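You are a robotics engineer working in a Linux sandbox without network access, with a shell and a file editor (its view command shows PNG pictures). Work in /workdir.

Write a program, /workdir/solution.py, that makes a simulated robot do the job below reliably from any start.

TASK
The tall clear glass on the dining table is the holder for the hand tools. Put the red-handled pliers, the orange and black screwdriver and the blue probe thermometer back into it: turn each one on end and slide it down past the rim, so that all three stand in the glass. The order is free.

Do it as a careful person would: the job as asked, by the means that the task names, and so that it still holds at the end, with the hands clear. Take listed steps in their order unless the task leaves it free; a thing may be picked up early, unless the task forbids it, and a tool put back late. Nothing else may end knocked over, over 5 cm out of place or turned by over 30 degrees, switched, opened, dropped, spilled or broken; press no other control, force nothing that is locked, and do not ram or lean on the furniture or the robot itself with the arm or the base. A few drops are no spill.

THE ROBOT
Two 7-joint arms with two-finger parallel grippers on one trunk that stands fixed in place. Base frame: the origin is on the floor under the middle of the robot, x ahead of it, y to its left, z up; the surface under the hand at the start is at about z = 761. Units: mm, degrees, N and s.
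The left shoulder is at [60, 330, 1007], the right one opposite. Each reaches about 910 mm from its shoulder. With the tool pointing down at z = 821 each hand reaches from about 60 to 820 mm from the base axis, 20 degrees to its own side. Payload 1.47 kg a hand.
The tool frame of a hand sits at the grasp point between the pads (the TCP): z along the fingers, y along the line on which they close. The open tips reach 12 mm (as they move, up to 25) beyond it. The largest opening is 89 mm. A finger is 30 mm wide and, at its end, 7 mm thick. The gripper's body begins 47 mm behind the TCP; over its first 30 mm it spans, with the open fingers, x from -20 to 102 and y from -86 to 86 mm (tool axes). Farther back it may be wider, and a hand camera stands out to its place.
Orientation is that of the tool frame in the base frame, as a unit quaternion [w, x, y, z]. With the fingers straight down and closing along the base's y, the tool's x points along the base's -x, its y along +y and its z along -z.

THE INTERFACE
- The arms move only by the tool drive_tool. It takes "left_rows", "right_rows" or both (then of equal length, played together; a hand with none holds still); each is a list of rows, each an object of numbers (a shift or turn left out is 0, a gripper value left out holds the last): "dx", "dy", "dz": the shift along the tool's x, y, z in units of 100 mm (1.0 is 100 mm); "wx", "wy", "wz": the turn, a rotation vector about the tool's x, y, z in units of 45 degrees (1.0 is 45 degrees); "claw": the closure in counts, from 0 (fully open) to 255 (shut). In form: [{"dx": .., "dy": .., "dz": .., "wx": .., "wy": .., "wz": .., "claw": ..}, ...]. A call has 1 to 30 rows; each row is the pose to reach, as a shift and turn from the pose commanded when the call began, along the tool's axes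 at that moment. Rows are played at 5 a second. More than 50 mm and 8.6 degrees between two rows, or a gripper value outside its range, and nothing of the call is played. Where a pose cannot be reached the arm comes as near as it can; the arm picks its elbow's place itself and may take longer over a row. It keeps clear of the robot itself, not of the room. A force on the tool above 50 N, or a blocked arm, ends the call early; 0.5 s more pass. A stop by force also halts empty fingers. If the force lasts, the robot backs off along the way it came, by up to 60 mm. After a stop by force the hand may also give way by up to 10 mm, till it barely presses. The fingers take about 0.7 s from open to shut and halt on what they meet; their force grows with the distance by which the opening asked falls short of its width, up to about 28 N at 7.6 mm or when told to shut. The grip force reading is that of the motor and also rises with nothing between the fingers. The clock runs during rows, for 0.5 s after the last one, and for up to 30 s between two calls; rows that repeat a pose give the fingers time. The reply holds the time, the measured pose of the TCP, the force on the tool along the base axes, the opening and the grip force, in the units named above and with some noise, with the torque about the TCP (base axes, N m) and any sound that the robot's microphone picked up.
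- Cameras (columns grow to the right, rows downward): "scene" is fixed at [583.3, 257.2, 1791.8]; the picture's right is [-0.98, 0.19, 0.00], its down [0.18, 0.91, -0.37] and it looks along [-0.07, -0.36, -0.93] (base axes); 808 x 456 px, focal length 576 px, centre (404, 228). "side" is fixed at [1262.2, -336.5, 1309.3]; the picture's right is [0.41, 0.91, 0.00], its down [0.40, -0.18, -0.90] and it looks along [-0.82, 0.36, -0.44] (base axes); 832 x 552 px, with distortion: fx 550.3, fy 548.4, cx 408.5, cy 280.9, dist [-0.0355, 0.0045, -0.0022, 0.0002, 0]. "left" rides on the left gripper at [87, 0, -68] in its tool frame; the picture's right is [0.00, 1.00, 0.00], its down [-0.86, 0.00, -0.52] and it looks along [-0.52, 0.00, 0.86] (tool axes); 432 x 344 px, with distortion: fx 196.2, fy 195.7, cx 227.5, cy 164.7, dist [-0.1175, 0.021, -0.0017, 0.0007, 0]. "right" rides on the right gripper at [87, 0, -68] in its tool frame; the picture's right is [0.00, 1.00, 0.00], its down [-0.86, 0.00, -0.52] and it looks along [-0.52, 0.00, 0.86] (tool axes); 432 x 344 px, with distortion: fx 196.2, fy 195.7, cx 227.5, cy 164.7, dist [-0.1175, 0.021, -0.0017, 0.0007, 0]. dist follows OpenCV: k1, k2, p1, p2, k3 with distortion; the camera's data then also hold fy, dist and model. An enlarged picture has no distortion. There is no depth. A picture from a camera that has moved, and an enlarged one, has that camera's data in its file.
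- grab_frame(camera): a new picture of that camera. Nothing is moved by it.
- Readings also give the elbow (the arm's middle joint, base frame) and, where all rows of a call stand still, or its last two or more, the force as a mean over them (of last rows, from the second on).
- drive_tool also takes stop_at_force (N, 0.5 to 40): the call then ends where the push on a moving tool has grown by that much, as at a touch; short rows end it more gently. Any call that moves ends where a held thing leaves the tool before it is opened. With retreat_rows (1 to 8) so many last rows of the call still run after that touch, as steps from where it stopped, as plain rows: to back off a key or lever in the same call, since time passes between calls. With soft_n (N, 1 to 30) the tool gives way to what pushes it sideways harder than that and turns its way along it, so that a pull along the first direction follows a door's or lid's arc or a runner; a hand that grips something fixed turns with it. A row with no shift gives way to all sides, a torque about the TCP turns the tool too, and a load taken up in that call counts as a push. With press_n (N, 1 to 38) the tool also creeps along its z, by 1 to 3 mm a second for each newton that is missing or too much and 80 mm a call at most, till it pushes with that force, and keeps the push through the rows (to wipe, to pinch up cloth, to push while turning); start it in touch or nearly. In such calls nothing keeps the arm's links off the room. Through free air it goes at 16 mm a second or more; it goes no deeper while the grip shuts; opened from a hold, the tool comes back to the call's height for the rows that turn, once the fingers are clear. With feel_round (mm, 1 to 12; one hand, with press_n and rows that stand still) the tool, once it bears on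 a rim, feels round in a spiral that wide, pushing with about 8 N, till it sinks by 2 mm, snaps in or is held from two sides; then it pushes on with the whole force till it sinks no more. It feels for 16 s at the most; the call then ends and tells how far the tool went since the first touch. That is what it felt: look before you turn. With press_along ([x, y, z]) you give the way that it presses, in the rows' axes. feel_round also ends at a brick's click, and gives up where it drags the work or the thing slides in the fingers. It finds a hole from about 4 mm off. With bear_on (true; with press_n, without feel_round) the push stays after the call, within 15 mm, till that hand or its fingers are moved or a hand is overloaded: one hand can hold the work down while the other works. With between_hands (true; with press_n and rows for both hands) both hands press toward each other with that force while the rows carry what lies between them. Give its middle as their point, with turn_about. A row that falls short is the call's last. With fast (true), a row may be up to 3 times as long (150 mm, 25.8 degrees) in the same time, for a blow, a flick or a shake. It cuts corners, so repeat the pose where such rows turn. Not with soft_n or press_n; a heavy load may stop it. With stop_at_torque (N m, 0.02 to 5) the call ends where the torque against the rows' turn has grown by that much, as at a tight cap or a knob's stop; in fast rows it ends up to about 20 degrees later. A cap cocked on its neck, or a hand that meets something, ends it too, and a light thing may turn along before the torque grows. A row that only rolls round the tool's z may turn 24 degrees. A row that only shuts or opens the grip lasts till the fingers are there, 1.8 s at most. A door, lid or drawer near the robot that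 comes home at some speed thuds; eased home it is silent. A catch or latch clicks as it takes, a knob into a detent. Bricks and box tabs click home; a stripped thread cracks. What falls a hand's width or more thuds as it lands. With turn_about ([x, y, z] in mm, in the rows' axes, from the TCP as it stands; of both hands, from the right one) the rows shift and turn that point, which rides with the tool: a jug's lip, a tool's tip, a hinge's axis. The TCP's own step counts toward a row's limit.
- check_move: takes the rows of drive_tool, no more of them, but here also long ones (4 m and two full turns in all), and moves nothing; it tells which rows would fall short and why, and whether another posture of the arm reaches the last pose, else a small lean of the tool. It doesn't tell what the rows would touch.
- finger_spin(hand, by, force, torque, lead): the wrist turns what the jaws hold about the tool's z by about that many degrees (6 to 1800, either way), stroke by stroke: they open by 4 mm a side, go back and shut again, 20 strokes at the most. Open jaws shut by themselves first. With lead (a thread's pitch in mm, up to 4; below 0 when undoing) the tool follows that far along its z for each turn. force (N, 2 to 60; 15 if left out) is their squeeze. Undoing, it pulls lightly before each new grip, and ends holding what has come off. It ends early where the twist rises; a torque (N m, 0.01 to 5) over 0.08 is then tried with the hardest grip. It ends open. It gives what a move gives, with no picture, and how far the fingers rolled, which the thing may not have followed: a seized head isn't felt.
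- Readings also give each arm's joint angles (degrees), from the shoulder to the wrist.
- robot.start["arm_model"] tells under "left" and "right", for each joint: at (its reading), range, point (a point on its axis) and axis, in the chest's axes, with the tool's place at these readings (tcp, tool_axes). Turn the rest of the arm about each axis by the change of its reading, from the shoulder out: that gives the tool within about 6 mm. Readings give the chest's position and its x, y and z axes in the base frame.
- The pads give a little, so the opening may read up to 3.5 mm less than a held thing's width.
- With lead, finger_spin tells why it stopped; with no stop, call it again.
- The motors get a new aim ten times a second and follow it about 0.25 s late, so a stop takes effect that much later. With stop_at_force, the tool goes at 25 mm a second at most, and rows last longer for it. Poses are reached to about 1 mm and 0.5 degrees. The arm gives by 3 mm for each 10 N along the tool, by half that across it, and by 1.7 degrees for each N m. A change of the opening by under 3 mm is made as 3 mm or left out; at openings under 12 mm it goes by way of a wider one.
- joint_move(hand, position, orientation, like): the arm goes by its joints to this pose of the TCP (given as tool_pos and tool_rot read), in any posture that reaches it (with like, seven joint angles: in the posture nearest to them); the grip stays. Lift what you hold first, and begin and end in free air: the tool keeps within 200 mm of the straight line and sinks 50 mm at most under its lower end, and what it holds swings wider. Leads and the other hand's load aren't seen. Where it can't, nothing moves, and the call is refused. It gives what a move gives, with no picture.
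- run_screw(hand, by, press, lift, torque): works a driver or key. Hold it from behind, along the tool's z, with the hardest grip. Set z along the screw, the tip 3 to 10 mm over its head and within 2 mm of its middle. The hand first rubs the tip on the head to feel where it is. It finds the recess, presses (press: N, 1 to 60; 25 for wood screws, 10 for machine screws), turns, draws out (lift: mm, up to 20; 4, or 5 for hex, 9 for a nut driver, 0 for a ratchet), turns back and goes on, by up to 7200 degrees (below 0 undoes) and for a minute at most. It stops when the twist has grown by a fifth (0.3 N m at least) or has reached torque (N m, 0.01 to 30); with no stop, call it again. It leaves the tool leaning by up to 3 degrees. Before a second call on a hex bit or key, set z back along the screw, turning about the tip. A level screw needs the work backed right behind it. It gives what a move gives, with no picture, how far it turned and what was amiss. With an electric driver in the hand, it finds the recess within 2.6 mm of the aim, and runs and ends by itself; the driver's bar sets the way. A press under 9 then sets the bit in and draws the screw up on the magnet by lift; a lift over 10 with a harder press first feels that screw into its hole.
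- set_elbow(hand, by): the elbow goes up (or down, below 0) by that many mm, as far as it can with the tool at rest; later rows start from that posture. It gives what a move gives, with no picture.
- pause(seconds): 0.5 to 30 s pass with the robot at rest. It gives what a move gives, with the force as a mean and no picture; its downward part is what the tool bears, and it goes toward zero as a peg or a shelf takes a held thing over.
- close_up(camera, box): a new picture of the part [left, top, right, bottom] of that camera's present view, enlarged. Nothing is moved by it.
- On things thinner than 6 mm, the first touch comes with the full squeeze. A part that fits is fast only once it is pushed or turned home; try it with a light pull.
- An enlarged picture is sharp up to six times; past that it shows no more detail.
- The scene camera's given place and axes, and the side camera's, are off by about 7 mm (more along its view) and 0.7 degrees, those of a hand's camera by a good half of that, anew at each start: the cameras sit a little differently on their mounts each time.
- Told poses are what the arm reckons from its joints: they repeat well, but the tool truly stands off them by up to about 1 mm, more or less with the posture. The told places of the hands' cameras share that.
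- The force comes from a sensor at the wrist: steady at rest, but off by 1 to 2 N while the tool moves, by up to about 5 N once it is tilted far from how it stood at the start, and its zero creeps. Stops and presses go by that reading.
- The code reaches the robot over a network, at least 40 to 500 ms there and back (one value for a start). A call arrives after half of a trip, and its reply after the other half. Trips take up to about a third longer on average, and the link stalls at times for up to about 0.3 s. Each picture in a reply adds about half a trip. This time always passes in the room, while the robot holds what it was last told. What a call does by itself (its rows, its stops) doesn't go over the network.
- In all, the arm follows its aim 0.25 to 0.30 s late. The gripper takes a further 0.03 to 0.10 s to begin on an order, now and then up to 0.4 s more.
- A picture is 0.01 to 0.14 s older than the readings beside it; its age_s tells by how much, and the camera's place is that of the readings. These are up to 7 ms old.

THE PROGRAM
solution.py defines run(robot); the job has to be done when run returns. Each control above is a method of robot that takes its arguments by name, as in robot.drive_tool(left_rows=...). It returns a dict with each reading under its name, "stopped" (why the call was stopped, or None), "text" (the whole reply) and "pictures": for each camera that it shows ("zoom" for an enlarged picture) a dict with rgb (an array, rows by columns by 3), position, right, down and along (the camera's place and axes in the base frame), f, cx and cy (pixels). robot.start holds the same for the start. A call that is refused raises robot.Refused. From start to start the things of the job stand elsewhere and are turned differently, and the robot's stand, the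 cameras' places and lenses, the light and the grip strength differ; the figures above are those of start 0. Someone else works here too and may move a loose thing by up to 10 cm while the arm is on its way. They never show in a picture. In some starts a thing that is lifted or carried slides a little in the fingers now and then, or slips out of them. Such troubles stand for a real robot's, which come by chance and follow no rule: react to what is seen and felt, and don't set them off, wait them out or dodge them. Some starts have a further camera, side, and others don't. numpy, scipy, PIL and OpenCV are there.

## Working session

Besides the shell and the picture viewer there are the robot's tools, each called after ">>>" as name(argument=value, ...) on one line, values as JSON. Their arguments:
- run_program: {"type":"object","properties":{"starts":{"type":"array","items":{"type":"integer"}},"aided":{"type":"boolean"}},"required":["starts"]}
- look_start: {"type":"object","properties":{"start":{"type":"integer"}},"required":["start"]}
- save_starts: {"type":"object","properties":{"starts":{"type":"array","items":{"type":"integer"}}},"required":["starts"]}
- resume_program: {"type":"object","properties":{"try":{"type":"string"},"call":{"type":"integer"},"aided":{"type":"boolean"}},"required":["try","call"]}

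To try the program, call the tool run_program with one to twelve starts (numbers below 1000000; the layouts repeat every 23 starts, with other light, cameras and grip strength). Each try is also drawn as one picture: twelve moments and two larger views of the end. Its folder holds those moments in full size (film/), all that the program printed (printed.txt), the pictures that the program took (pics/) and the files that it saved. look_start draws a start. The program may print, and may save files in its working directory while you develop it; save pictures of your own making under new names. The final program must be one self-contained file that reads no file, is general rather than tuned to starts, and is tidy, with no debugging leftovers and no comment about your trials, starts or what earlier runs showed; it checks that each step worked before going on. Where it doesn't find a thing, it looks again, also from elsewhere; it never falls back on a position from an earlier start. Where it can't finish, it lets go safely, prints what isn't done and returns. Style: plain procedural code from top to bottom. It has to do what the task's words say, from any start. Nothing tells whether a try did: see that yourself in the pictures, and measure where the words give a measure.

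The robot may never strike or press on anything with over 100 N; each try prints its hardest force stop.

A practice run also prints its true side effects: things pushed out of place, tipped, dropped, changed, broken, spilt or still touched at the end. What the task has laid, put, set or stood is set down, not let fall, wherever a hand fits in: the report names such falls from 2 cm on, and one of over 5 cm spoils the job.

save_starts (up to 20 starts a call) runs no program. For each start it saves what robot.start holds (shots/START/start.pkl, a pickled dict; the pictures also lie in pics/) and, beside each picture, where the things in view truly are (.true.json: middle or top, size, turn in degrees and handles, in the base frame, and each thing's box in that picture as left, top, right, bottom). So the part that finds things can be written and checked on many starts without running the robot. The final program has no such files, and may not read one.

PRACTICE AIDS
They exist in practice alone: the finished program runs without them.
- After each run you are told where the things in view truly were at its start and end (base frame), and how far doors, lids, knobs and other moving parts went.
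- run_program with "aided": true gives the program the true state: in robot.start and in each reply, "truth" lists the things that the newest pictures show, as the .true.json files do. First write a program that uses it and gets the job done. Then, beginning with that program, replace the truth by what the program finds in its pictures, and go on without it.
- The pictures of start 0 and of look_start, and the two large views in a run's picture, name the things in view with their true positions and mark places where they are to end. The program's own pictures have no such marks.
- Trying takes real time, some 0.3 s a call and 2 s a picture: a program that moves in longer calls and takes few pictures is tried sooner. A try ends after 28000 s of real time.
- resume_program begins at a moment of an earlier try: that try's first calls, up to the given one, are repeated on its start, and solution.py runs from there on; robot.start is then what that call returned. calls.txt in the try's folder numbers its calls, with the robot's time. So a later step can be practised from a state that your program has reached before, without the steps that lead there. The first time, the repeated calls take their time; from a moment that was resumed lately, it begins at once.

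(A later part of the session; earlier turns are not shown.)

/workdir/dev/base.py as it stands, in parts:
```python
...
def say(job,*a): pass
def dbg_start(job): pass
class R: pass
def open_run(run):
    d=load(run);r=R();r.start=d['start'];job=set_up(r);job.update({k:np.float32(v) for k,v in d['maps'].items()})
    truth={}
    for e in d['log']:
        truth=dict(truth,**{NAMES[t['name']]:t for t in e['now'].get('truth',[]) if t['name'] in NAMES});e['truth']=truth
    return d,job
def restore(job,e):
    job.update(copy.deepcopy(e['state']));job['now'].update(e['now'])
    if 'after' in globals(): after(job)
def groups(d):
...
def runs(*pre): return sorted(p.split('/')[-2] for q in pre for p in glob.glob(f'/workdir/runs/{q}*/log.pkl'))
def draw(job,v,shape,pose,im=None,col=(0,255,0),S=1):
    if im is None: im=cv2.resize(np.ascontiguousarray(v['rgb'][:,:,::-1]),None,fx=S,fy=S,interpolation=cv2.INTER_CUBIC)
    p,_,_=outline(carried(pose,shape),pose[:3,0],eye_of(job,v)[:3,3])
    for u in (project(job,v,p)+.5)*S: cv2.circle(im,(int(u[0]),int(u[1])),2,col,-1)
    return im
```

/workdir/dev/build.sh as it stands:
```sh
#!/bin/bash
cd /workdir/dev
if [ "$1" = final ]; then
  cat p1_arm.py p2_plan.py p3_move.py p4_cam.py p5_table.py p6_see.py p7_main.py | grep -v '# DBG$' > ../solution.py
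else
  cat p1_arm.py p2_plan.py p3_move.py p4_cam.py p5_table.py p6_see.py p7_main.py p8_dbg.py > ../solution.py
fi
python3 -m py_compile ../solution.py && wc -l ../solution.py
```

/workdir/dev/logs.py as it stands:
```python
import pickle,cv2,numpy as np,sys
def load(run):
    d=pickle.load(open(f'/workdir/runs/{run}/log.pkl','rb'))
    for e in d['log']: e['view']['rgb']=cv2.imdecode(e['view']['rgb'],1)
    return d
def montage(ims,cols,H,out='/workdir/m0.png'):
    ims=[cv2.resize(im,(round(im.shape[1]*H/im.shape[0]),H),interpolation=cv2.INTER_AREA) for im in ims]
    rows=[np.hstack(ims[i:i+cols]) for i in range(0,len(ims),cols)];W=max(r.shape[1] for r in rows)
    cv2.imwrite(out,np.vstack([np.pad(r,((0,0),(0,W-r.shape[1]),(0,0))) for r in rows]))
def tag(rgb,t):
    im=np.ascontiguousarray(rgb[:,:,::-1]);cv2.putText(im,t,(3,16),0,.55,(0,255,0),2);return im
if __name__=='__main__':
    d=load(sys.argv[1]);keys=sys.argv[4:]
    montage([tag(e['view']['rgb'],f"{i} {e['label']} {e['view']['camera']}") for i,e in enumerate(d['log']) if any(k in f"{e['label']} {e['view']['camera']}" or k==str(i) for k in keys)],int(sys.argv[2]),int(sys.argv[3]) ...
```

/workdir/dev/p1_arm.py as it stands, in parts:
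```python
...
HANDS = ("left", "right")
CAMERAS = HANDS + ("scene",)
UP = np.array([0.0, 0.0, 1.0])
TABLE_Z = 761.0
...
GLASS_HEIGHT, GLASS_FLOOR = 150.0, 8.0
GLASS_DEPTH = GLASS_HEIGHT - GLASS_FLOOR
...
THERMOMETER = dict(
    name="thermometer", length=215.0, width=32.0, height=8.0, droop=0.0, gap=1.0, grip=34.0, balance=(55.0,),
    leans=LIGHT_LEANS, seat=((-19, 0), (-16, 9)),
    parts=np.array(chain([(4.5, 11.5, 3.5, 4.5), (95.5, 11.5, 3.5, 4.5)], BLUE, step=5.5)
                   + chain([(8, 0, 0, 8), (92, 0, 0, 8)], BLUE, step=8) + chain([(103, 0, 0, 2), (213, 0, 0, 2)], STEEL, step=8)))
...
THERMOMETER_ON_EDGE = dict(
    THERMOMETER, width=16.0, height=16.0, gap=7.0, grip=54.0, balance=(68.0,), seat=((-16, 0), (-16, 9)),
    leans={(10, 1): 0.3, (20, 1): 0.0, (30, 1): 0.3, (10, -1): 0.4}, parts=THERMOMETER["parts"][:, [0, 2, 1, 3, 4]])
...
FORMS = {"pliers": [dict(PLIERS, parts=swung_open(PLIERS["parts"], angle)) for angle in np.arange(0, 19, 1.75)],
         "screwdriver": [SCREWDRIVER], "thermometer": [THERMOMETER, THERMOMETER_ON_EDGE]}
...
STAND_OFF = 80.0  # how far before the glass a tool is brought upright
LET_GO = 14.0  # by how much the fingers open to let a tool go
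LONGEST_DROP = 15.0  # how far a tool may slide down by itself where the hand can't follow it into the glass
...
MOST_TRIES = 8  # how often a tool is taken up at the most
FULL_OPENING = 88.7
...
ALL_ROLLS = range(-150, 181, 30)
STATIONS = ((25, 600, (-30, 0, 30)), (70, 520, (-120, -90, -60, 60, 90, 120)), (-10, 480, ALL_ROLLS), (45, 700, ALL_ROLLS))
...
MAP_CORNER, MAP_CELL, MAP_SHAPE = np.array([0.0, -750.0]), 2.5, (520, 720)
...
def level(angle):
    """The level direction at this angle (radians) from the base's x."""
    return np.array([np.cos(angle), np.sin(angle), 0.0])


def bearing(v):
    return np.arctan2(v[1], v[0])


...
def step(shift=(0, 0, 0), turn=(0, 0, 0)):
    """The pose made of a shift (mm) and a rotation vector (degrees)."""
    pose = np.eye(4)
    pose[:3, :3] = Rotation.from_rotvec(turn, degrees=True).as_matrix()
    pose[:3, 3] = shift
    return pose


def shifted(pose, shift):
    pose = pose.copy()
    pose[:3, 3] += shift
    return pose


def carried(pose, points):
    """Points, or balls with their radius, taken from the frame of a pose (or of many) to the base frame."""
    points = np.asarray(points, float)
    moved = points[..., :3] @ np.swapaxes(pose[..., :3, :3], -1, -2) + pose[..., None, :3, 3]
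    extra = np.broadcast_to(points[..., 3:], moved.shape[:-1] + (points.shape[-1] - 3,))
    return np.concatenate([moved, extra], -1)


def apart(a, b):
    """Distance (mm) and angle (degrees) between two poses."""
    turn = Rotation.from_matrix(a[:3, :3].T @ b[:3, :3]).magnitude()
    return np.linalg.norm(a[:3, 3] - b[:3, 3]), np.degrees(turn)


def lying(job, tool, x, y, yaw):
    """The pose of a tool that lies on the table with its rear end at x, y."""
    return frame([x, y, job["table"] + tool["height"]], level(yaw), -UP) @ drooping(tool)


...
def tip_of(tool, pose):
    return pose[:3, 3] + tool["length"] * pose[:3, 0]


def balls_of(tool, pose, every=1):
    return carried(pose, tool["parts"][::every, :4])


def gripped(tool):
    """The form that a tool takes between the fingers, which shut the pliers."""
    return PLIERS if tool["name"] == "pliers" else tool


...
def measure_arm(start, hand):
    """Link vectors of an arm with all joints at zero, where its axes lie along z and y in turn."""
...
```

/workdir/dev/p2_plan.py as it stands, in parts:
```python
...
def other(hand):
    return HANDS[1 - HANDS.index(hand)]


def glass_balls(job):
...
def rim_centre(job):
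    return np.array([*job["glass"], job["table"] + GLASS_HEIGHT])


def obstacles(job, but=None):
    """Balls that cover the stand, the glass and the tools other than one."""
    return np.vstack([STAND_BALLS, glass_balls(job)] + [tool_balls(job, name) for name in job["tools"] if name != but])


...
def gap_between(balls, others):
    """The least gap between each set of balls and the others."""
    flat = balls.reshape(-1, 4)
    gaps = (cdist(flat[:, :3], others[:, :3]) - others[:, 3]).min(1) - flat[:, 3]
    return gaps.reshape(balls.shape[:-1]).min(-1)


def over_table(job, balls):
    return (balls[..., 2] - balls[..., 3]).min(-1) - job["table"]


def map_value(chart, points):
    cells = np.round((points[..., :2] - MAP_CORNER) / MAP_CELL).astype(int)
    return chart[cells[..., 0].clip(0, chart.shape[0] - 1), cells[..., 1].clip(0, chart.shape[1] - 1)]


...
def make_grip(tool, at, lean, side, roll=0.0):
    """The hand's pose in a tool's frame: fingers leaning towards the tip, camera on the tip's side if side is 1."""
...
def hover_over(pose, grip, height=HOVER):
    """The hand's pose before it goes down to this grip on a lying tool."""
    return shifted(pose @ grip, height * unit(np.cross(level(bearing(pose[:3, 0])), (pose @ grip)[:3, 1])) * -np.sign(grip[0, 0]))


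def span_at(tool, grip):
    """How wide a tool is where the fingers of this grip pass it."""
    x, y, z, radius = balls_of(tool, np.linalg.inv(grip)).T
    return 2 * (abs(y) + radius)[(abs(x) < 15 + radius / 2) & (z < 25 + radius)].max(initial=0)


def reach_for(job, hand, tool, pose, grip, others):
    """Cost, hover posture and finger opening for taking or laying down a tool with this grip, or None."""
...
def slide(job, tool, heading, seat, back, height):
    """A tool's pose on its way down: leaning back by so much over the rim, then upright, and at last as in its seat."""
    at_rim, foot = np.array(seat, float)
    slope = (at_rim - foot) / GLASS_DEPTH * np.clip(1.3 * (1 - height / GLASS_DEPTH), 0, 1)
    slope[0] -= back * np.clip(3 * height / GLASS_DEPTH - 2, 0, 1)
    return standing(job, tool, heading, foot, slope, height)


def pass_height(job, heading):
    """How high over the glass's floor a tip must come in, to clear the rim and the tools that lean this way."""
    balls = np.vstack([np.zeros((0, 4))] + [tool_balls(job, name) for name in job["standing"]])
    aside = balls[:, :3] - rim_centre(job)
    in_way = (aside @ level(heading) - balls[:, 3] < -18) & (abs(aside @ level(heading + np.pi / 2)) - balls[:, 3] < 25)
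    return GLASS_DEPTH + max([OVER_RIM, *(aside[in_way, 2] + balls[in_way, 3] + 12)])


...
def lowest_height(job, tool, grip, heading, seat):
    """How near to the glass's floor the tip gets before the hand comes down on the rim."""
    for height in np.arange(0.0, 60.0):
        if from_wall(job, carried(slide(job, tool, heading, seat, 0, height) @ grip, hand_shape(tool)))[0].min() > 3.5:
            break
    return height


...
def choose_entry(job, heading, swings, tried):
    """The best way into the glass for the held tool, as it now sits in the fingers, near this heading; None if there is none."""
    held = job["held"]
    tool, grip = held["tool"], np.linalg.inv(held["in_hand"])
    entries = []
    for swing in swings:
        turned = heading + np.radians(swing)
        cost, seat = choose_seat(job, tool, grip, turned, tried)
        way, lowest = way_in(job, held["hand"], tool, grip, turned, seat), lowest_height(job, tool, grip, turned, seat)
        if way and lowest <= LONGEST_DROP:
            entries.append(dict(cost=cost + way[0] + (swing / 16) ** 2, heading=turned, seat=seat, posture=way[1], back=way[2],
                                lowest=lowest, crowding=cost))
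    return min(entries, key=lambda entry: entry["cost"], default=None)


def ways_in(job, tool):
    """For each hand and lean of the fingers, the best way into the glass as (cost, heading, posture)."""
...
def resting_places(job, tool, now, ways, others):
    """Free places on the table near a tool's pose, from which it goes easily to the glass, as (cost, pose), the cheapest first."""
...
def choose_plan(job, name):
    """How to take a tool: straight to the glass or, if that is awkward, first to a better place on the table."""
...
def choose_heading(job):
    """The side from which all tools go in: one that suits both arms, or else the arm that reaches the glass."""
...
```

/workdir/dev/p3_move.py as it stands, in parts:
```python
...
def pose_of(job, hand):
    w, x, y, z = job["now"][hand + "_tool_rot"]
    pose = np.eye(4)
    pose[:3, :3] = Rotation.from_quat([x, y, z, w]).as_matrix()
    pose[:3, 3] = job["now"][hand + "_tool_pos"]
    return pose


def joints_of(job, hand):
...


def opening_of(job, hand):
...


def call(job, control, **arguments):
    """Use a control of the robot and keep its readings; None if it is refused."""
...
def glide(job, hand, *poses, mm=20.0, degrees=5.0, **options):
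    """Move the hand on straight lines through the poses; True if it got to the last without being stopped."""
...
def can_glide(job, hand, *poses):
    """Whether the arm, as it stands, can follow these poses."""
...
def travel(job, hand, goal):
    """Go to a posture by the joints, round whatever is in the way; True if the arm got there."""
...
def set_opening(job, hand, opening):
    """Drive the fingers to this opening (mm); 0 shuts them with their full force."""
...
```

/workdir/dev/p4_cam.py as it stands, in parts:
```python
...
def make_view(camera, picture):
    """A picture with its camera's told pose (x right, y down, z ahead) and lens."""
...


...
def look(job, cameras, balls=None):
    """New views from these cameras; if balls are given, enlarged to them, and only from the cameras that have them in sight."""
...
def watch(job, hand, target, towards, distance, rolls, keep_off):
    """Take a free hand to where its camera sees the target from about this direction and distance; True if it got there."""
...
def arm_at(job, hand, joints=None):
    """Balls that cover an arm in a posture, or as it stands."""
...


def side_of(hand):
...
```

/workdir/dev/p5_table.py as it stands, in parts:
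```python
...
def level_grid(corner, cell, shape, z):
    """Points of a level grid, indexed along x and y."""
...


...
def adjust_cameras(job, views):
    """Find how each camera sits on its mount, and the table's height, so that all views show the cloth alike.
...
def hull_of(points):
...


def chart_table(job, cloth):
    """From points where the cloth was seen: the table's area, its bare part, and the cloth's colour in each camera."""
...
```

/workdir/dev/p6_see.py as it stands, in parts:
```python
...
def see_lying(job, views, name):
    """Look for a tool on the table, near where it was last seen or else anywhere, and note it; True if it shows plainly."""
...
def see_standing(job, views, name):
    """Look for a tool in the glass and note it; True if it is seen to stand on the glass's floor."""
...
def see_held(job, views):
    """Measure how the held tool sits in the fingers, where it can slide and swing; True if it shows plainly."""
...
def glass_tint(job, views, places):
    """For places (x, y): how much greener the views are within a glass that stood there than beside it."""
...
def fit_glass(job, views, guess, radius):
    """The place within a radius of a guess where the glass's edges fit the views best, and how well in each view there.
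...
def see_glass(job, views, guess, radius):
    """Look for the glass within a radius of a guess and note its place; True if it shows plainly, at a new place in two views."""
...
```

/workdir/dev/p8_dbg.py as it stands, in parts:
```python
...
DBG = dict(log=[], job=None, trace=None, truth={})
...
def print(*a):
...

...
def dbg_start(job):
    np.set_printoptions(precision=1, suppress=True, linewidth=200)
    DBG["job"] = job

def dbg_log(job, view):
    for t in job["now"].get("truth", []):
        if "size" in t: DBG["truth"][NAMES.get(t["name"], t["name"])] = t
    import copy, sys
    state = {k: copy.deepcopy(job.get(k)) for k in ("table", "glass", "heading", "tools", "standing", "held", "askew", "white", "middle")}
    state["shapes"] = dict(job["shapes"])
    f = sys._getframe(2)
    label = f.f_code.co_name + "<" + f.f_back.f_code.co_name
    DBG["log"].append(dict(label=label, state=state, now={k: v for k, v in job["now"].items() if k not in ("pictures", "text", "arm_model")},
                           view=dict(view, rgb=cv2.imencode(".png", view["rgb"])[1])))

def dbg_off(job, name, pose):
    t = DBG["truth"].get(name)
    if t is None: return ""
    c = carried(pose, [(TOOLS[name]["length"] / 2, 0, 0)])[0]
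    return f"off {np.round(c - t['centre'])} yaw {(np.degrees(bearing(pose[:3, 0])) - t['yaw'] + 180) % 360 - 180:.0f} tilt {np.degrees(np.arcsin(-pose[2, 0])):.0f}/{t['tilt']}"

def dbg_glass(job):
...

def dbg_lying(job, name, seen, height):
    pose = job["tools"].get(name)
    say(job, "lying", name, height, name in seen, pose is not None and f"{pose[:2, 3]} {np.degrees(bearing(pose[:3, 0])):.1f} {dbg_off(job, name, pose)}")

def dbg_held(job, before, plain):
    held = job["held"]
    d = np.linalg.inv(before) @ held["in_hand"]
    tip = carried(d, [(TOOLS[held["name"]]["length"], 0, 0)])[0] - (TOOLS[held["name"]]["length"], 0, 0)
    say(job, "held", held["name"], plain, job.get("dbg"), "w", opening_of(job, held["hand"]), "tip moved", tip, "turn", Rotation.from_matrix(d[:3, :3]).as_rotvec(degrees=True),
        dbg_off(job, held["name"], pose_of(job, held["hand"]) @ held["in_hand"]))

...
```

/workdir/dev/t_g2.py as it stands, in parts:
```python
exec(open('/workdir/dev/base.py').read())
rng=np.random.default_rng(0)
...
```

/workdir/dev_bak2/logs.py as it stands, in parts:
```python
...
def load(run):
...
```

```bash
cd /workdir; cat > dev/p7_main.py <<'EOF'


# ---------------------------------------------------------------- finding things

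def set_up(robot):
    """The state of the job: the robot's newest readings, its arms and cameras, and what is known of the table."""
    start = robot.start
    job = dict(robot=robot, now=dict(start), arms={hand: measure_arm(start, hand) for hand in HANDS}, table=TABLE_Z,
               glass=None, heading=0.0, tools={}, forms={name: FORMS[name][0] for name in FORMS}, standing=[], held=None)
    job["first"] = {camera: make_view(camera, start["pictures"][camera]) for camera in CAMERAS}
    job["askew"] = {camera: np.eye(4) for camera in CAMERAS}
    job["white"] = {camera: np.percentile(view["rgb"], 70, axis=(0, 1)) for camera, view in job["first"].items()}
    job["mounts"] = {hand: np.linalg.inv(pose_of(job, hand)) @ job["first"][hand]["told"] for hand in HANDS}
    job["home"] = {hand: joints_of(job, hand) for hand in HANDS}
    job["middle"] = np.array([600.0, 0.0, TABLE_Z])
    job["area"] = job["bare"] = job["roaming"] = hull_of([(0, -500), (0, 500), (700, -300), (700, 300)])
    dbg_start(job)  # DBG
    return job


def survey(job, stations):
    """Views of the table from the free hands at these stations and from the scene camera; with no stations, from where they are."""
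    views = [] if stations else look(job, HANDS)
    for swing, distance, rolls in stations:
        for hand in HANDS:
            if not (job["held"] and job["held"]["hand"] == hand):
                towards = bearing(job["middle"]) + np.pi - side_of(hand) * np.radians(swing)
                watch(job, hand, job["middle"], towards, distance, rolls, arm_at(job, other(hand)))
                views += look(job, [hand])
    return views + look(job, ["scene"])


def get_bearings(job):
    """Measure the cameras and the table, and find the glass and the tools; True if the glass was found."""
    views = list(job["first"].values())
    for stations in ((), STATIONS[:2], STATIONS[2:]):
        views += survey(job, stations) if stations else []
        cloth = adjust_cameras(job, views)
        near = cloth[np.linalg.norm(cloth[:, :2], axis=1) < 900]
        if len(near) < 30:
            continue
        job["middle"] = (np.percentile(near, 5, axis=0) + np.percentile(near, 95, axis=0)) / 2
        chart_table(job, cloth)
        if stations:
            for view in views:
                view.pop("colours", None)
            for name in FORMS:
                see_lying(job, views, name)
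                dbg_lying(job, name, job["tools"], "first")  # DBG
            if find_glass(job, views) and len(job["tools"]) == len(FORMS):
                break
    say(job, "glass", dbg_glass(job), job["dbg"], "table", round(job["table"], 1), "middle", job["middle"])  # DBG
    if job["glass"] is None:
        return False
    things = [job["glass"]] + [carried(pose, [(90, 0, 0)])[0, :2] for pose in job["tools"].values()]
    near = hull_of(things + [arm["shoulder"][:2] for arm in job["arms"].values()]) + 90
    job["roaming"] = np.maximum(near, np.minimum(job["area"], job["bare"] - 40))
    job["heading"] = choose_heading(job)
    return True


def close_to_glass(job, place, reach=130):
    return look(job, CAMERAS, [(*place, job["table"] + 120, reach)])


def find_glass(job, views):
    """Look closely where the glass may be, by its edges round its last place or by its tint in these views; the views that show it."""
    guesses = []
    round_about = [] if job["glass"] is None else close_to_glass(job, job["glass"], 210)
    if round_about:
        guesses.append(fit_glass(job, round_about, job["glass"], 115)[0])
    places = level_grid(MAP_CORNER, 3 * MAP_CELL, tuple(np.array(MAP_SHAPE) // 3), 0).reshape(-1, 3)[:, :2]
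    places = places[map_value(job["area"], places) > -40]
    tint = glass_tint(job, [view for view in views if view["camera"] in HANDS], places)
    for _ in range(3):
        guesses.append(places[tint.argmax()])
        tint[np.linalg.norm(places - guesses[-1], axis=1) < 50] = -np.inf
    for guess in guesses:
        close = close_to_glass(job, guess)
        if see_glass(job, close, guess, 30):
            return close
    return []


def follow_glass(job):
    """Make sure of the glass's place, searching from more and more places if it isn't there; the views that show it."""
    views = close_to_glass(job, job["glass"])
    if see_glass(job, views, job["glass"], 7):
        return views
    say(job, "glass not at its place", job.get("dbg"))  # DBG
    for stations in ((), STATIONS[:2], STATIONS[2:]):
        views = find_glass(job, survey(job, stations))
        say(job, "glass search", bool(views), job.get("dbg"), dbg_glass(job))  # DBG
        if views:
            break
    return views


def on_table(job):
    """The tools that lie on the table, as far as is known."""
    return [name for name in job["tools"] if name not in job["standing"]]


def check_glass(job, names):
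    """Look at the glass and at how these tools stand in it; the names of those seen there, or None if the glass isn't seen."""
    views = follow_glass(job)
    if not views:
        return None
    seen = []
    for name in names:
        if see_standing(job, views, name):
            seen.append(name)
        say(job, "stands" if name in seen else "NOT STANDING", name, *job["dbg"])  # DBG
    return seen


def take_stock(job):
    """Make sure of where the glass and each tool are, looking from more and more places as long as a tool is missing."""
    for stations in ((), STATIONS[:2], STATIONS[2:]):
        views = survey(job, stations)
        for name in on_table(job):
            if not see_lying(job, views, name) and stations:
                del job["tools"][name]
        seen = check_glass(job, [name for name in FORMS if name not in on_table(job)]) or []
        job["standing"] += [name for name in seen if name not in job["standing"]]
        missing = [name for name in FORMS if name not in seen and name not in on_table(job)]
        for name in missing:
            if stations or name not in job["standing"]:
                job["standing"] = [inside for inside in job["standing"] if inside != name]
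                job["tools"].pop(name, None)
                see_lying(job, views, name)
                dbg_lying(job, name, job["tools"], "search")  # DBG
        if all(name in seen or name in on_table(job) for name in FORMS):
            return


# ---------------------------------------------------------------- taking a tool up and laying it down

def held_pose(job):
    return pose_of(job, job["held"]["hand"]) @ job["held"]["in_hand"]


def still_held(job):
    """Whether the fingers are still apart by the held tool's width; if not, the tool counts as lost."""
    held = job["held"]
    if held and opening_of(job, held["hand"]) < held["tool"]["width"] / 3:
        print(f"The {held['tool']['name']} slipped out of the fingers.")
        job["held"] = None
        call(job, "pause", seconds=1.0)
        back_off(job, held["hand"])
    return job["held"] is not None


def back_off(job, hand):
    """Lift a hand clear of what is under it."""
    rise = np.clip(job["table"] + 260 - pose_of(job, hand)[2, 3], 40, 120)
    for shift in (rise * UP, rise * UP - 40 * level(bearing(pose_of(job, hand)[:3, 3])), rise / 2 * UP):
        goal = shifted(pose_of(job, hand), shift)
        if can_glide(job, hand, goal):
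            return glide(job, hand, goal, mm=10)
    return False


def check_hold(job, beside=()):
    """Look how the held tool sits in the fingers, with these balls in sight too; the views, or none unless it shows plainly."""
    if not still_held(job):
        return []
    hand, balls = job["held"]["hand"], balls_of(job["held"]["tool"], held_pose(job)) + (0, 0, 0, 30)
    views = look(job, [hand]) + look(job, [other(hand), "scene"], np.vstack([balls, *beside]))
    before = job["held"]["in_hand"]  # DBG
    plain = bool(views) and see_held(job, views)
    dbg_held(job, before, plain)  # DBG
    return views if still_held(job) and plain else []


def go_down_to(job, name, plan):
    """Lower the open fingers round a lying tool, looking again on the way; False if it is no longer as it was."""
    hand, grip = plan["hand"], plan["grip"]
    for height, mm in ((42, 5.0), (22, 3.0), (0, 1.5), (None, None)):
        views, before = look(job, [hand]), job["tools"][name]
        seen = [lying_tool for lying_tool in sorted(on_table(job), key=name.__eq__) if views and see_lying(job, views, lying_tool)]
        dbg_lying(job, name, seen, height)  # DBG
        if name not in seen:
            del job["tools"][name]
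            return False
        tool, pose = job["forms"][name], job["tools"][name]
        shift, turn = apart(pose @ grip, before @ grip)
        if shift > (15 if height == 42 else 7) or turn > 7 or gripped(tool) is not plan["tool"]:
            return False
        if span_at(tool, grip) > opening_of(job, hand) - 3 or not reach_for(job, hand, tool, pose, grip, obstacles(job, name)):
            return False
        if height is None:
            return True
        if height == 42 and not glide(job, hand, hover_over(pose, grip)):
            return False
        if not glide(job, hand, hover_over(pose, grip, height), mm=mm, stop_at_force=3.0):
            if apart(pose_of(job, hand), pose @ grip)[0] > 5:
                return False
            glide(job, hand, shifted(pose_of(job, hand), 1.5 * UP))


def pick_up(job, name, plan):
    """Take a tool off the table; True if it is in the hand."""
    hand = plan["hand"]
    set_opening(job, hand, plan["opening"])
    if not travel(job, hand, plan["posture"]):
        return False
    if go_down_to(job, name, plan):
        width = set_opening(job, hand, 0)
        say(job, "shut", width, "for", round(span_at(plan["tool"], plan["grip"]), 1))  # DBG
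        if abs(width - span_at(plan["tool"], plan["grip"])) < 7:
            job["held"] = dict(tool=plan["tool"], hand=hand, in_hand=np.linalg.inv(plan["grip"]))
            job["forms"][name] = plan["tool"]
            glide(job, hand, hover_over(job["tools"].pop(name), plan["grip"]), mm=10)
            check_hold(job)
            return job["held"] is not None
        set_opening(job, hand, plan["opening"])
    back_off(job, hand)
    return False


def way_down(job, planned):
    """Where to lay the held tool, as it now sits in the fingers: (place, hover posture), or None."""
    tool, hand, grip = job["held"]["tool"], job["held"]["hand"], np.linalg.inv(job["held"]["in_hand"])
    others, tip = obstacles(job), (tool["length"], 0, 0)
    if planned is not None and gap_between(balls_of(tool, planned), others) > 25:
        found = reach_for(job, hand, tool, planned, grip, others)
        if found:
            return planned, found[1]
    places = resting_places(job, tool, held_pose(job), ways_in(job, tool), others)
    for slant in (0, 20, 45):
        rated = []
        for cost, place in places[:60]:
            place = place @ step(tip, (0, -slant, 0)) @ step(np.negative(tip))
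            found = reach_for(job, hand, tool, place, grip, others)
            if found:
                rated.append((cost + found[0], place, found[1]))
        if rated:
            return min(rated, key=lambda option: option[0])[1:]
    return None


def lay_down(job, place=None):
    """Lay the held tool on the table, at the planned place if that is still free; True if it was set down."""
    tool, hand = job["held"]["tool"], job["held"]["hand"]
    for _ in range(5):
        place, posture = way_down(job, place) or (None, None)
        arrived = place is not None and travel(job, hand, posture)
        check_hold(job)
        if job["held"] is None:
            return False
        if not arrived:
            place = None
            continue
        views = survey(job, ())
        for name in on_table(job):
            see_lying(job, views, name)
        follow_glass(job)
        grip = np.linalg.inv(job["held"]["in_hand"])
        found = reach_for(job, hand, tool, place, grip, obstacles(job))
        if not found or gap_between(balls_of(tool, place), obstacles(job)) < 25:
            continue
        if glide(job, hand, hover_over(place, grip)) and glide(job, hand, hover_over(place, grip, 14), mm=5, stop_at_force=3.0):
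            glide(job, hand, hover_over(place, grip, -4), mm=1.5, stop_at_force=3.0)
        if not still_held(job):
            return False
        say(job, "laid", tool["name"], "gap", round(over_table(job, balls_of(tool, held_pose(job))), 1))  # DBG
        if apart(pose_of(job, hand), place @ grip)[0] < 14:
            set_opening(job, hand, found[2])
            job["held"], job["tools"][tool["name"]] = None, lying(job, tool, *place[:2, 3], bearing(place[:3, 0]))
            glide(job, hand, hover_over(place, grip), mm=10)
            return True
        back_off(job, hand)
    return False


# ---------------------------------------------------------------- standing a tool in the glass

def hand_at(job, entry, height):
    """The hand's pose that has the held tool on its way in, with the tip so high over the glass's floor."""
    held = job["held"]
    return slide(job, held["tool"], entry["heading"], entry["seat"], entry["back"], height) @ np.linalg.inv(held["in_hand"])


def tip_height(job):
    return tip_of(job["held"]["tool"], held_pose(job))[2] - job["table"] - GLASS_FLOOR


def bring_over_rim(job, heading, tried):
    """Turn the held tool on end before the glass, look at both, and carry it over the rim; the way in, or None."""
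    hand = job["held"]["hand"]
    for _ in range(4):
        entry = choose_entry(job, heading, range(-40, 41, 10), tried)
        if entry is None:
            say(job, "no entry")  # DBG
            return None
        arrived = travel(job, hand, entry["posture"])
        plain = check_hold(job)
        if job["held"] is None or check_glass(job, job["standing"]) is None:
            return None
        entry = choose_entry(job, entry["heading"], (0,), tried)
        if not (arrived and plain and entry):
            continue
        say(job, "entry", round(np.degrees(entry["heading"] - job["heading"])), entry["seat"].ravel().round(), "back", entry["back"], "lowest", entry["lowest"], "crowding", round(entry["crowding"], 2))  # DBG
        above = hand_at(job, entry, pass_height(job, entry["heading"]))
        before = shifted(above, -STAND_OFF * level(entry["heading"]))
        shift, turn = apart(pose_of(job, hand), before)
        if shift < 60 and turn < 20 and can_glide(job, hand, before, above, hand_at(job, entry, 90), hand_at(job, entry, 0)):
            if glide(job, hand, before, above, mm=12):
                return entry
            if not still_held(job):
                return None
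        else:
            heading += np.radians(5)
    return None


def lower_into_glass(job, entry, doubtful):
    """Slide the held tool down past the rim, looking again on the way; True if it has come down to the glass's floor.

    If doubtful, the glass has to show at its place each time, although the hand hides much of it.
    """
    tool, hand = job["held"]["tool"], job["held"]["hand"]
    for heights in ((pass_height(job, entry["heading"]), GLASS_DEPTH, 118), (95, 62), (33,)):
        before = job["held"]["in_hand"]
        views = check_hold(job, [(*(rim_centre(job) - 60 * UP), 90)])
        if not views or apart(before, job["held"]["in_hand"])[1] > 15:
            return False
        say(job, "glass", np.int32(100 * fit_glass(job, views, job["glass"], 3)[1]), dbg_glass(job))  # DBG
        if doubtful and heights[0] > 90 and fit_glass(job, views, job["glass"], 3)[1].sum() < 0.42:
            return False
        if not glide(job, hand, *[hand_at(job, entry, height) for height in heights], mm=5, stop_at_force=4.0):
            say(job, "stuck at", still_held(job) and round(tip_height(job)))  # DBG
            return False
    lowest = lowest_height(job, tool, np.linalg.inv(job["held"]["in_hand"]), entry["heading"], entry["seat"])
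    if lowest > LONGEST_DROP + 3:
        return False
    if glide(job, hand, hand_at(job, entry, lowest + 10), mm=4, stop_at_force=4.0):
        glide(job, hand, hand_at(job, entry, lowest or -5), mm=1.2, stop_at_force=2.5)
    say(job, "down at", still_held(job) and round(tip_height(job), 1), "lowest", lowest)  # DBG
    return still_held(job) and tip_height(job) < lowest + 8


def draw_out(job, hand, heading):
    """Lift the hand until what it holds is over the rim, and take it back from the glass."""
    rise = pass_height(job, heading) - tip_height(job)
    up = shifted(pose_of(job, hand), max(rise, 0) * UP)
    return glide(job, hand, up, mm=5) and glide(job, hand, shifted(up, -STAND_OFF * level(heading)), mm=12)


def withdraw(job, hand, heading):
    """Open the fingers at the glass and draw them back, feeling whether they catch on anything."""
    width = opening_of(job, hand)
    for opening in (min(width + LET_GO, FULL_OPENING), FULL_OPENING):
        set_opening(job, hand, opening)
        if glide(job, hand, pose_of(job, hand) @ step((0, 0, -60)), mm=5, stop_at_force=4.0):
            break
    away = shifted(pose_of(job, hand), 60 * UP - 40 * level(heading))
    return glide(job, hand, away, mm=12) if can_glide(job, hand, away) else back_off(job, hand)


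def put_in(job, heading):
    """Stand the held tool in the glass; True if it was let go there."""
    tool, hand, tried, places = job["held"]["tool"], job["held"]["hand"], [], []
    for _ in range(5):
        entry = bring_over_rim(job, heading, tried)
        if entry is None:
            return False
        places.append(job["glass"])
        if lower_into_glass(job, entry, len(places) < 2 or np.linalg.norm(places[-1] - places[-2]) > 5):
            job["tools"][tool["name"]] = slide(job, tool, entry["heading"], entry["seat"], 0, 0)
            job["heading"] = job["heading"] if job["standing"] else entry["heading"]
            job["standing"].append(tool["name"])
            job["held"] = None
            withdraw(job, hand, entry["heading"])
            return True
        if not still_held(job):
            return False
        if tip_height(job) < GLASS_DEPTH + 15:
            tried.append(entry["seat"])
        draw_out(job, hand, entry["heading"])
        if not still_held(job):
            return False
    return False


# ---------------------------------------------------------------- the job

def watch_glass(job, hand, keep_off):
    """Take a free hand out of the other's way, to where its camera sees the glass from the side."""
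    target = rim_centre(job) + 40 * UP - 40 * level(job["heading"])
    towards = job["heading"] + np.pi - side_of(hand) * np.radians(65)
    return watch(job, hand, target, towards, 480, ALL_ROLLS, keep_off) or travel(job, hand, job["home"][hand])


def move_tool(job, name):
    """Take a tool up and stand it in the glass, or lay it where it is better to take; True if that went as planned."""
    plan = choose_plan(job, name)
    if plan is None:
        print(f"No way was found to take the {name}.")
        return False
    hand, plan["tool"] = plan["hand"], gripped(job["forms"][name])
    say(job, "PLAN", name, hand, plan["lean"], round(plan["cost"], 1), "direct" if plan["rest"] is None else "via table")  # DBG
    watch_glass(job, other(hand), np.vstack([arm_at(job, hand, joints) for joints in (None, plan["posture"], plan["next"])]))
    if not pick_up(job, name, plan):
        return False
    if plan["rest"] is not None:
        return lay_down(job, plan["rest"])
    done = put_in(job, plan["heading"])
    if job["held"]:
        lay_down(job)
    return done


def run(robot):
    job = set_up(robot)
    if not get_bearings(job):
        print("The glass was not found, so no tool is put into it.")
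        return
    tries = dict.fromkeys(FORMS, 0)
    while job["held"] is None:
        waiting = [name for name in FORMS if name in on_table(job) and tries[name] < MOST_TRIES]
        if not waiting:
            break
        tries[waiting[0]] += 1
        move_tool(job, waiting[0])
        if job["held"] is None:
            take_stock(job)
    for hand in HANDS:
        if gap_between(arm_at(job, hand), glass_balls(job)) < 150:
            watch_glass(job, hand, arm_at(job, other(hand)))
    for name in FORMS:
        print(f"The {name}: in the glass." if name in job["standing"] else f"Not done: the {name} is not seen to stand in the glass.")
EOF
python3 - <<'EOF'
s=open('/workdir/dev/p8_dbg.py').read()
s=s.replace('TOOLS[name]["length"]','FORMS[name][0]["length"]').replace('TOOLS[held["name"]]','held["tool"]').replace('held["name"]','held["tool"]["name"]')
s=s.replace('''    state["shapes"] = dict(job["shapes"])''','''    state["form_numbers"] = {n: ([f is job["forms"][n] for f in FORMS[n]] + [True]).index(True) % len(FORMS[n]) for n in FORMS}''')
s=s.replace('''name in seen, pose is not None''','''name in seen, job.get("dbg"), pose is not None''')
s=s.replace('''np.set_printoptions(precision=1, suppress=True, linewidth=200)''','''np.set_printoptions(precision=1, suppress=True, linewidth=200, legacy="1.25")''')
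open('/workdir/dev/p8_dbg.py','w').write(s)
s=open('/workdir/dev/base.py').read()
s=s.replace('''    if 'after' in globals(): after(job)''','''    job['forms']={n:FORMS[n][e['state'].get('form_numbers',{}).get(n,0)] for n in FORMS}
    if job['held']:
        n=job['held'].get('name') or job['held']['tool']['name'];job['held']['tool']=gripped(job['forms'][n])''')
s=s.replace("def dbg_start(job): pass","def dbg_start(job): pass\ndef dbg_lying(*a): pass")
open('/workdir/dev/base.py','w').write(s)
EOF
cat > dev/t_forms.py <<'EOF'
exec(open('/workdir/dev/base.py').read())
d,job=open_run('010_start6');L=d['log']
ims=[]
for idx,name in (([9],'pliers'),([15],'pliers'),([18],'pliers'),([10,11,12],'pliers'),([24],'pliers'),([124],'thermometer'),([110,111,112],'thermometer'),([158],'thermometer')):
    restore(job,L[idx[-1]]);views=[L[i]['view'] for i in idx]
    t0=time.time();ok=see_lying(job,views,name);p=job['tools'].get(name)
    print(idx,ok,job['dbg'],p is not None and (p[:2,3],np.degrees(bearing(p[:3,0]))),round(time.time()-t0,1))
    if ok: ims.append(draw(job,views[0],job['forms'][name]['parts'],p))
    if idx in([15],[124]):
        t0=time.time();pl=choose_plan(job,name);print('   plan',pl and (pl['hand'],pl['lean'],pl['cost'],pl['opening'],pl['rest'] is None),time.time()-t0)
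montage(ims,4,344)
# edge-on thermometer into real arrangements
for run in runs('009','010'):
    d,job=open_run(run)
    es=[e for e in d['log'] if e['label'].startswith('check_hold<lower') and e['state']['held']['name']=='thermometer']
    if not es: continue
    restore(job,es[0]);hand=job['held']['hand'];out=[]
    for tool in (THERMOMETER,THERMOMETER_ON_EDGE):
        job['held']=dict(tool=tool,hand=hand,in_hand=np.linalg.inv(make_grip(tool,tool['grip'],20,1)))
        e=choose_entry(job,job['heading'],range(-40,41,10),[]);out.append(e and (round(np.degrees(e['heading']-job['heading'])),e['seat'].ravel().round(),e['lowest'],round(e['crowding'],1)))
    print(run,*out)
EOF
python3 dev/t_forms.py
```

```text
[9] True (np.float64(0.97), 7) (array([ 461.11, -211.93]), np.float64(130.4571687463489)) 0.5
[15] True (np.float64(1.0), 7) (array([ 462.84, -212.5 ]), np.float64(131.14891127542526)) 0.5
   plan ('left', (92.0, -1, 0), np.float64(1.8424671764643379), np.float64(88.7), False) 2.375427722930908
[18] True (np.float64(0.7), 7) (array([ 463.9 , -213.77]), np.float64(131.15099019632154)) 0.6
[10, 11, 12] True (np.float64(0.98), 7) (array([ 461.72, -211.28]), np.float64(130.79599071968897)) 1.2
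[24] True (np.float64(0.99), 7) (array([ 460.28, -214.85]), np.float64(130.42604213187138)) 0.4
[124] True (np.float64(1.0), 1) (array([657.67, 280.24]), np.float64(-113.66674049847697)) 0.1
   plan ('left', (20, 1), np.float64(0.5999726492299885), np.float64(38.0), True) 0.2169196605682373
[110, 111, 112] True (np.float64(1.0), 1) (array([659.18, 280.56]), np.float64(-113.86337830658037)) 0.3
[158] True (np.float64(1.0), 1) (array([657.52, 280.64]), np.float64(-113.67374218911165)) 0.1
009_start0 (10, array([-21.,  -2., -17.,  10.]), np.float64(0.0), np.float64(1.6)) (0, array([-14.,  -8., -10.,   3.]), np.float64(0.0), np.float64(4.6))
010_start10 (10, array([-20.,   0., -18.,   0.]), np.float64(0.0), np.float64(0.3)) (10, array([-15.,  -4.,  -9.,   8.]), np.float64(0.0), np.float64(2.9))
010_start12 (0, array([-19.,  -4., -17.,   1.]), np.float64(0.0), np.float64(1.0)) (0, array([-18.,  -5., -13.,   7.]), np.float64(0.0), np.float64(3.8))
010_start17 (0, array([-21.,  -5., -13.,   7.]), np.float64(0.0), np.float64(2.1)) (0, array([-17.,  -3., -13.,  10.]), np.float64(0.0), np.float64(5.6))
010_start3 (0, array([-19.,   0., -16.,   9.]), np.float64(0.0), np.float64(0.0)) (0, array([-15.,  -4.,  -9.,   8.]), np.float64(0.0), np.float64(0.6))
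010_start4 (0, array([-16.,  -8., -13.,   2.]), np.float64(0.0), np.float64(0.7)) (10, array([-16.,  -2., -17.,  10.]), np.float64(0.0), np.float64(2.0))
010_start5 (0, array([-19.,  -4., -15.,  -2.]), np.float64(0.0), np.float64(2.7)) (-10, array([-13.,  -8., -18.,   2.]), np.float64(0.0), np.float64(6.1))
010_start8 (-10, array([13., -2.,  6., 21.]), np.float64(0.0), np.float64(7.4)) (0, array([15., -1., 11., 15.]), np.float64(0.0), np.float64(11.7))
```

View /workdir/m0.png

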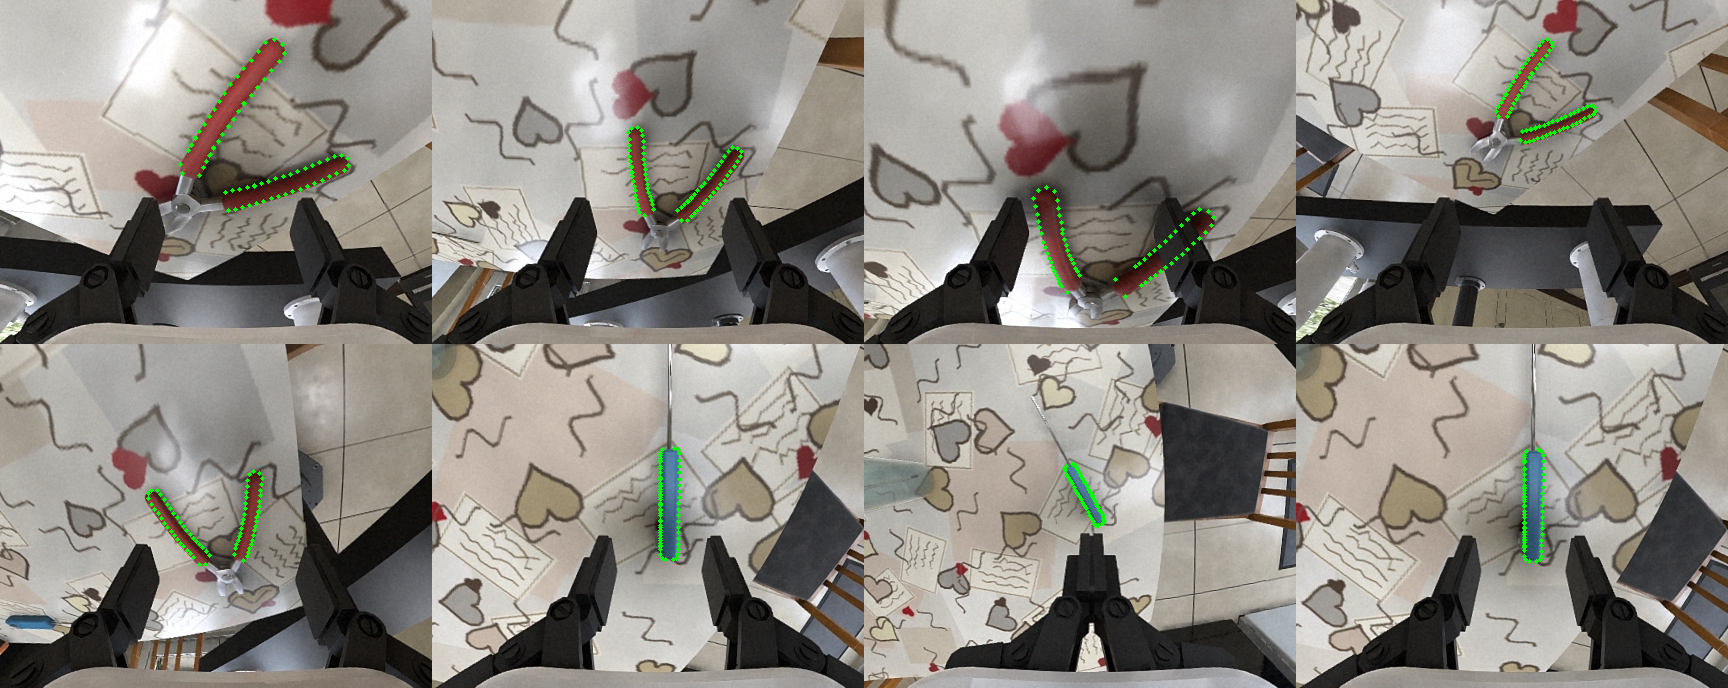

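```bash
cd /workdir; dev/build.sh
```

```text
1735 ../solution.py
```

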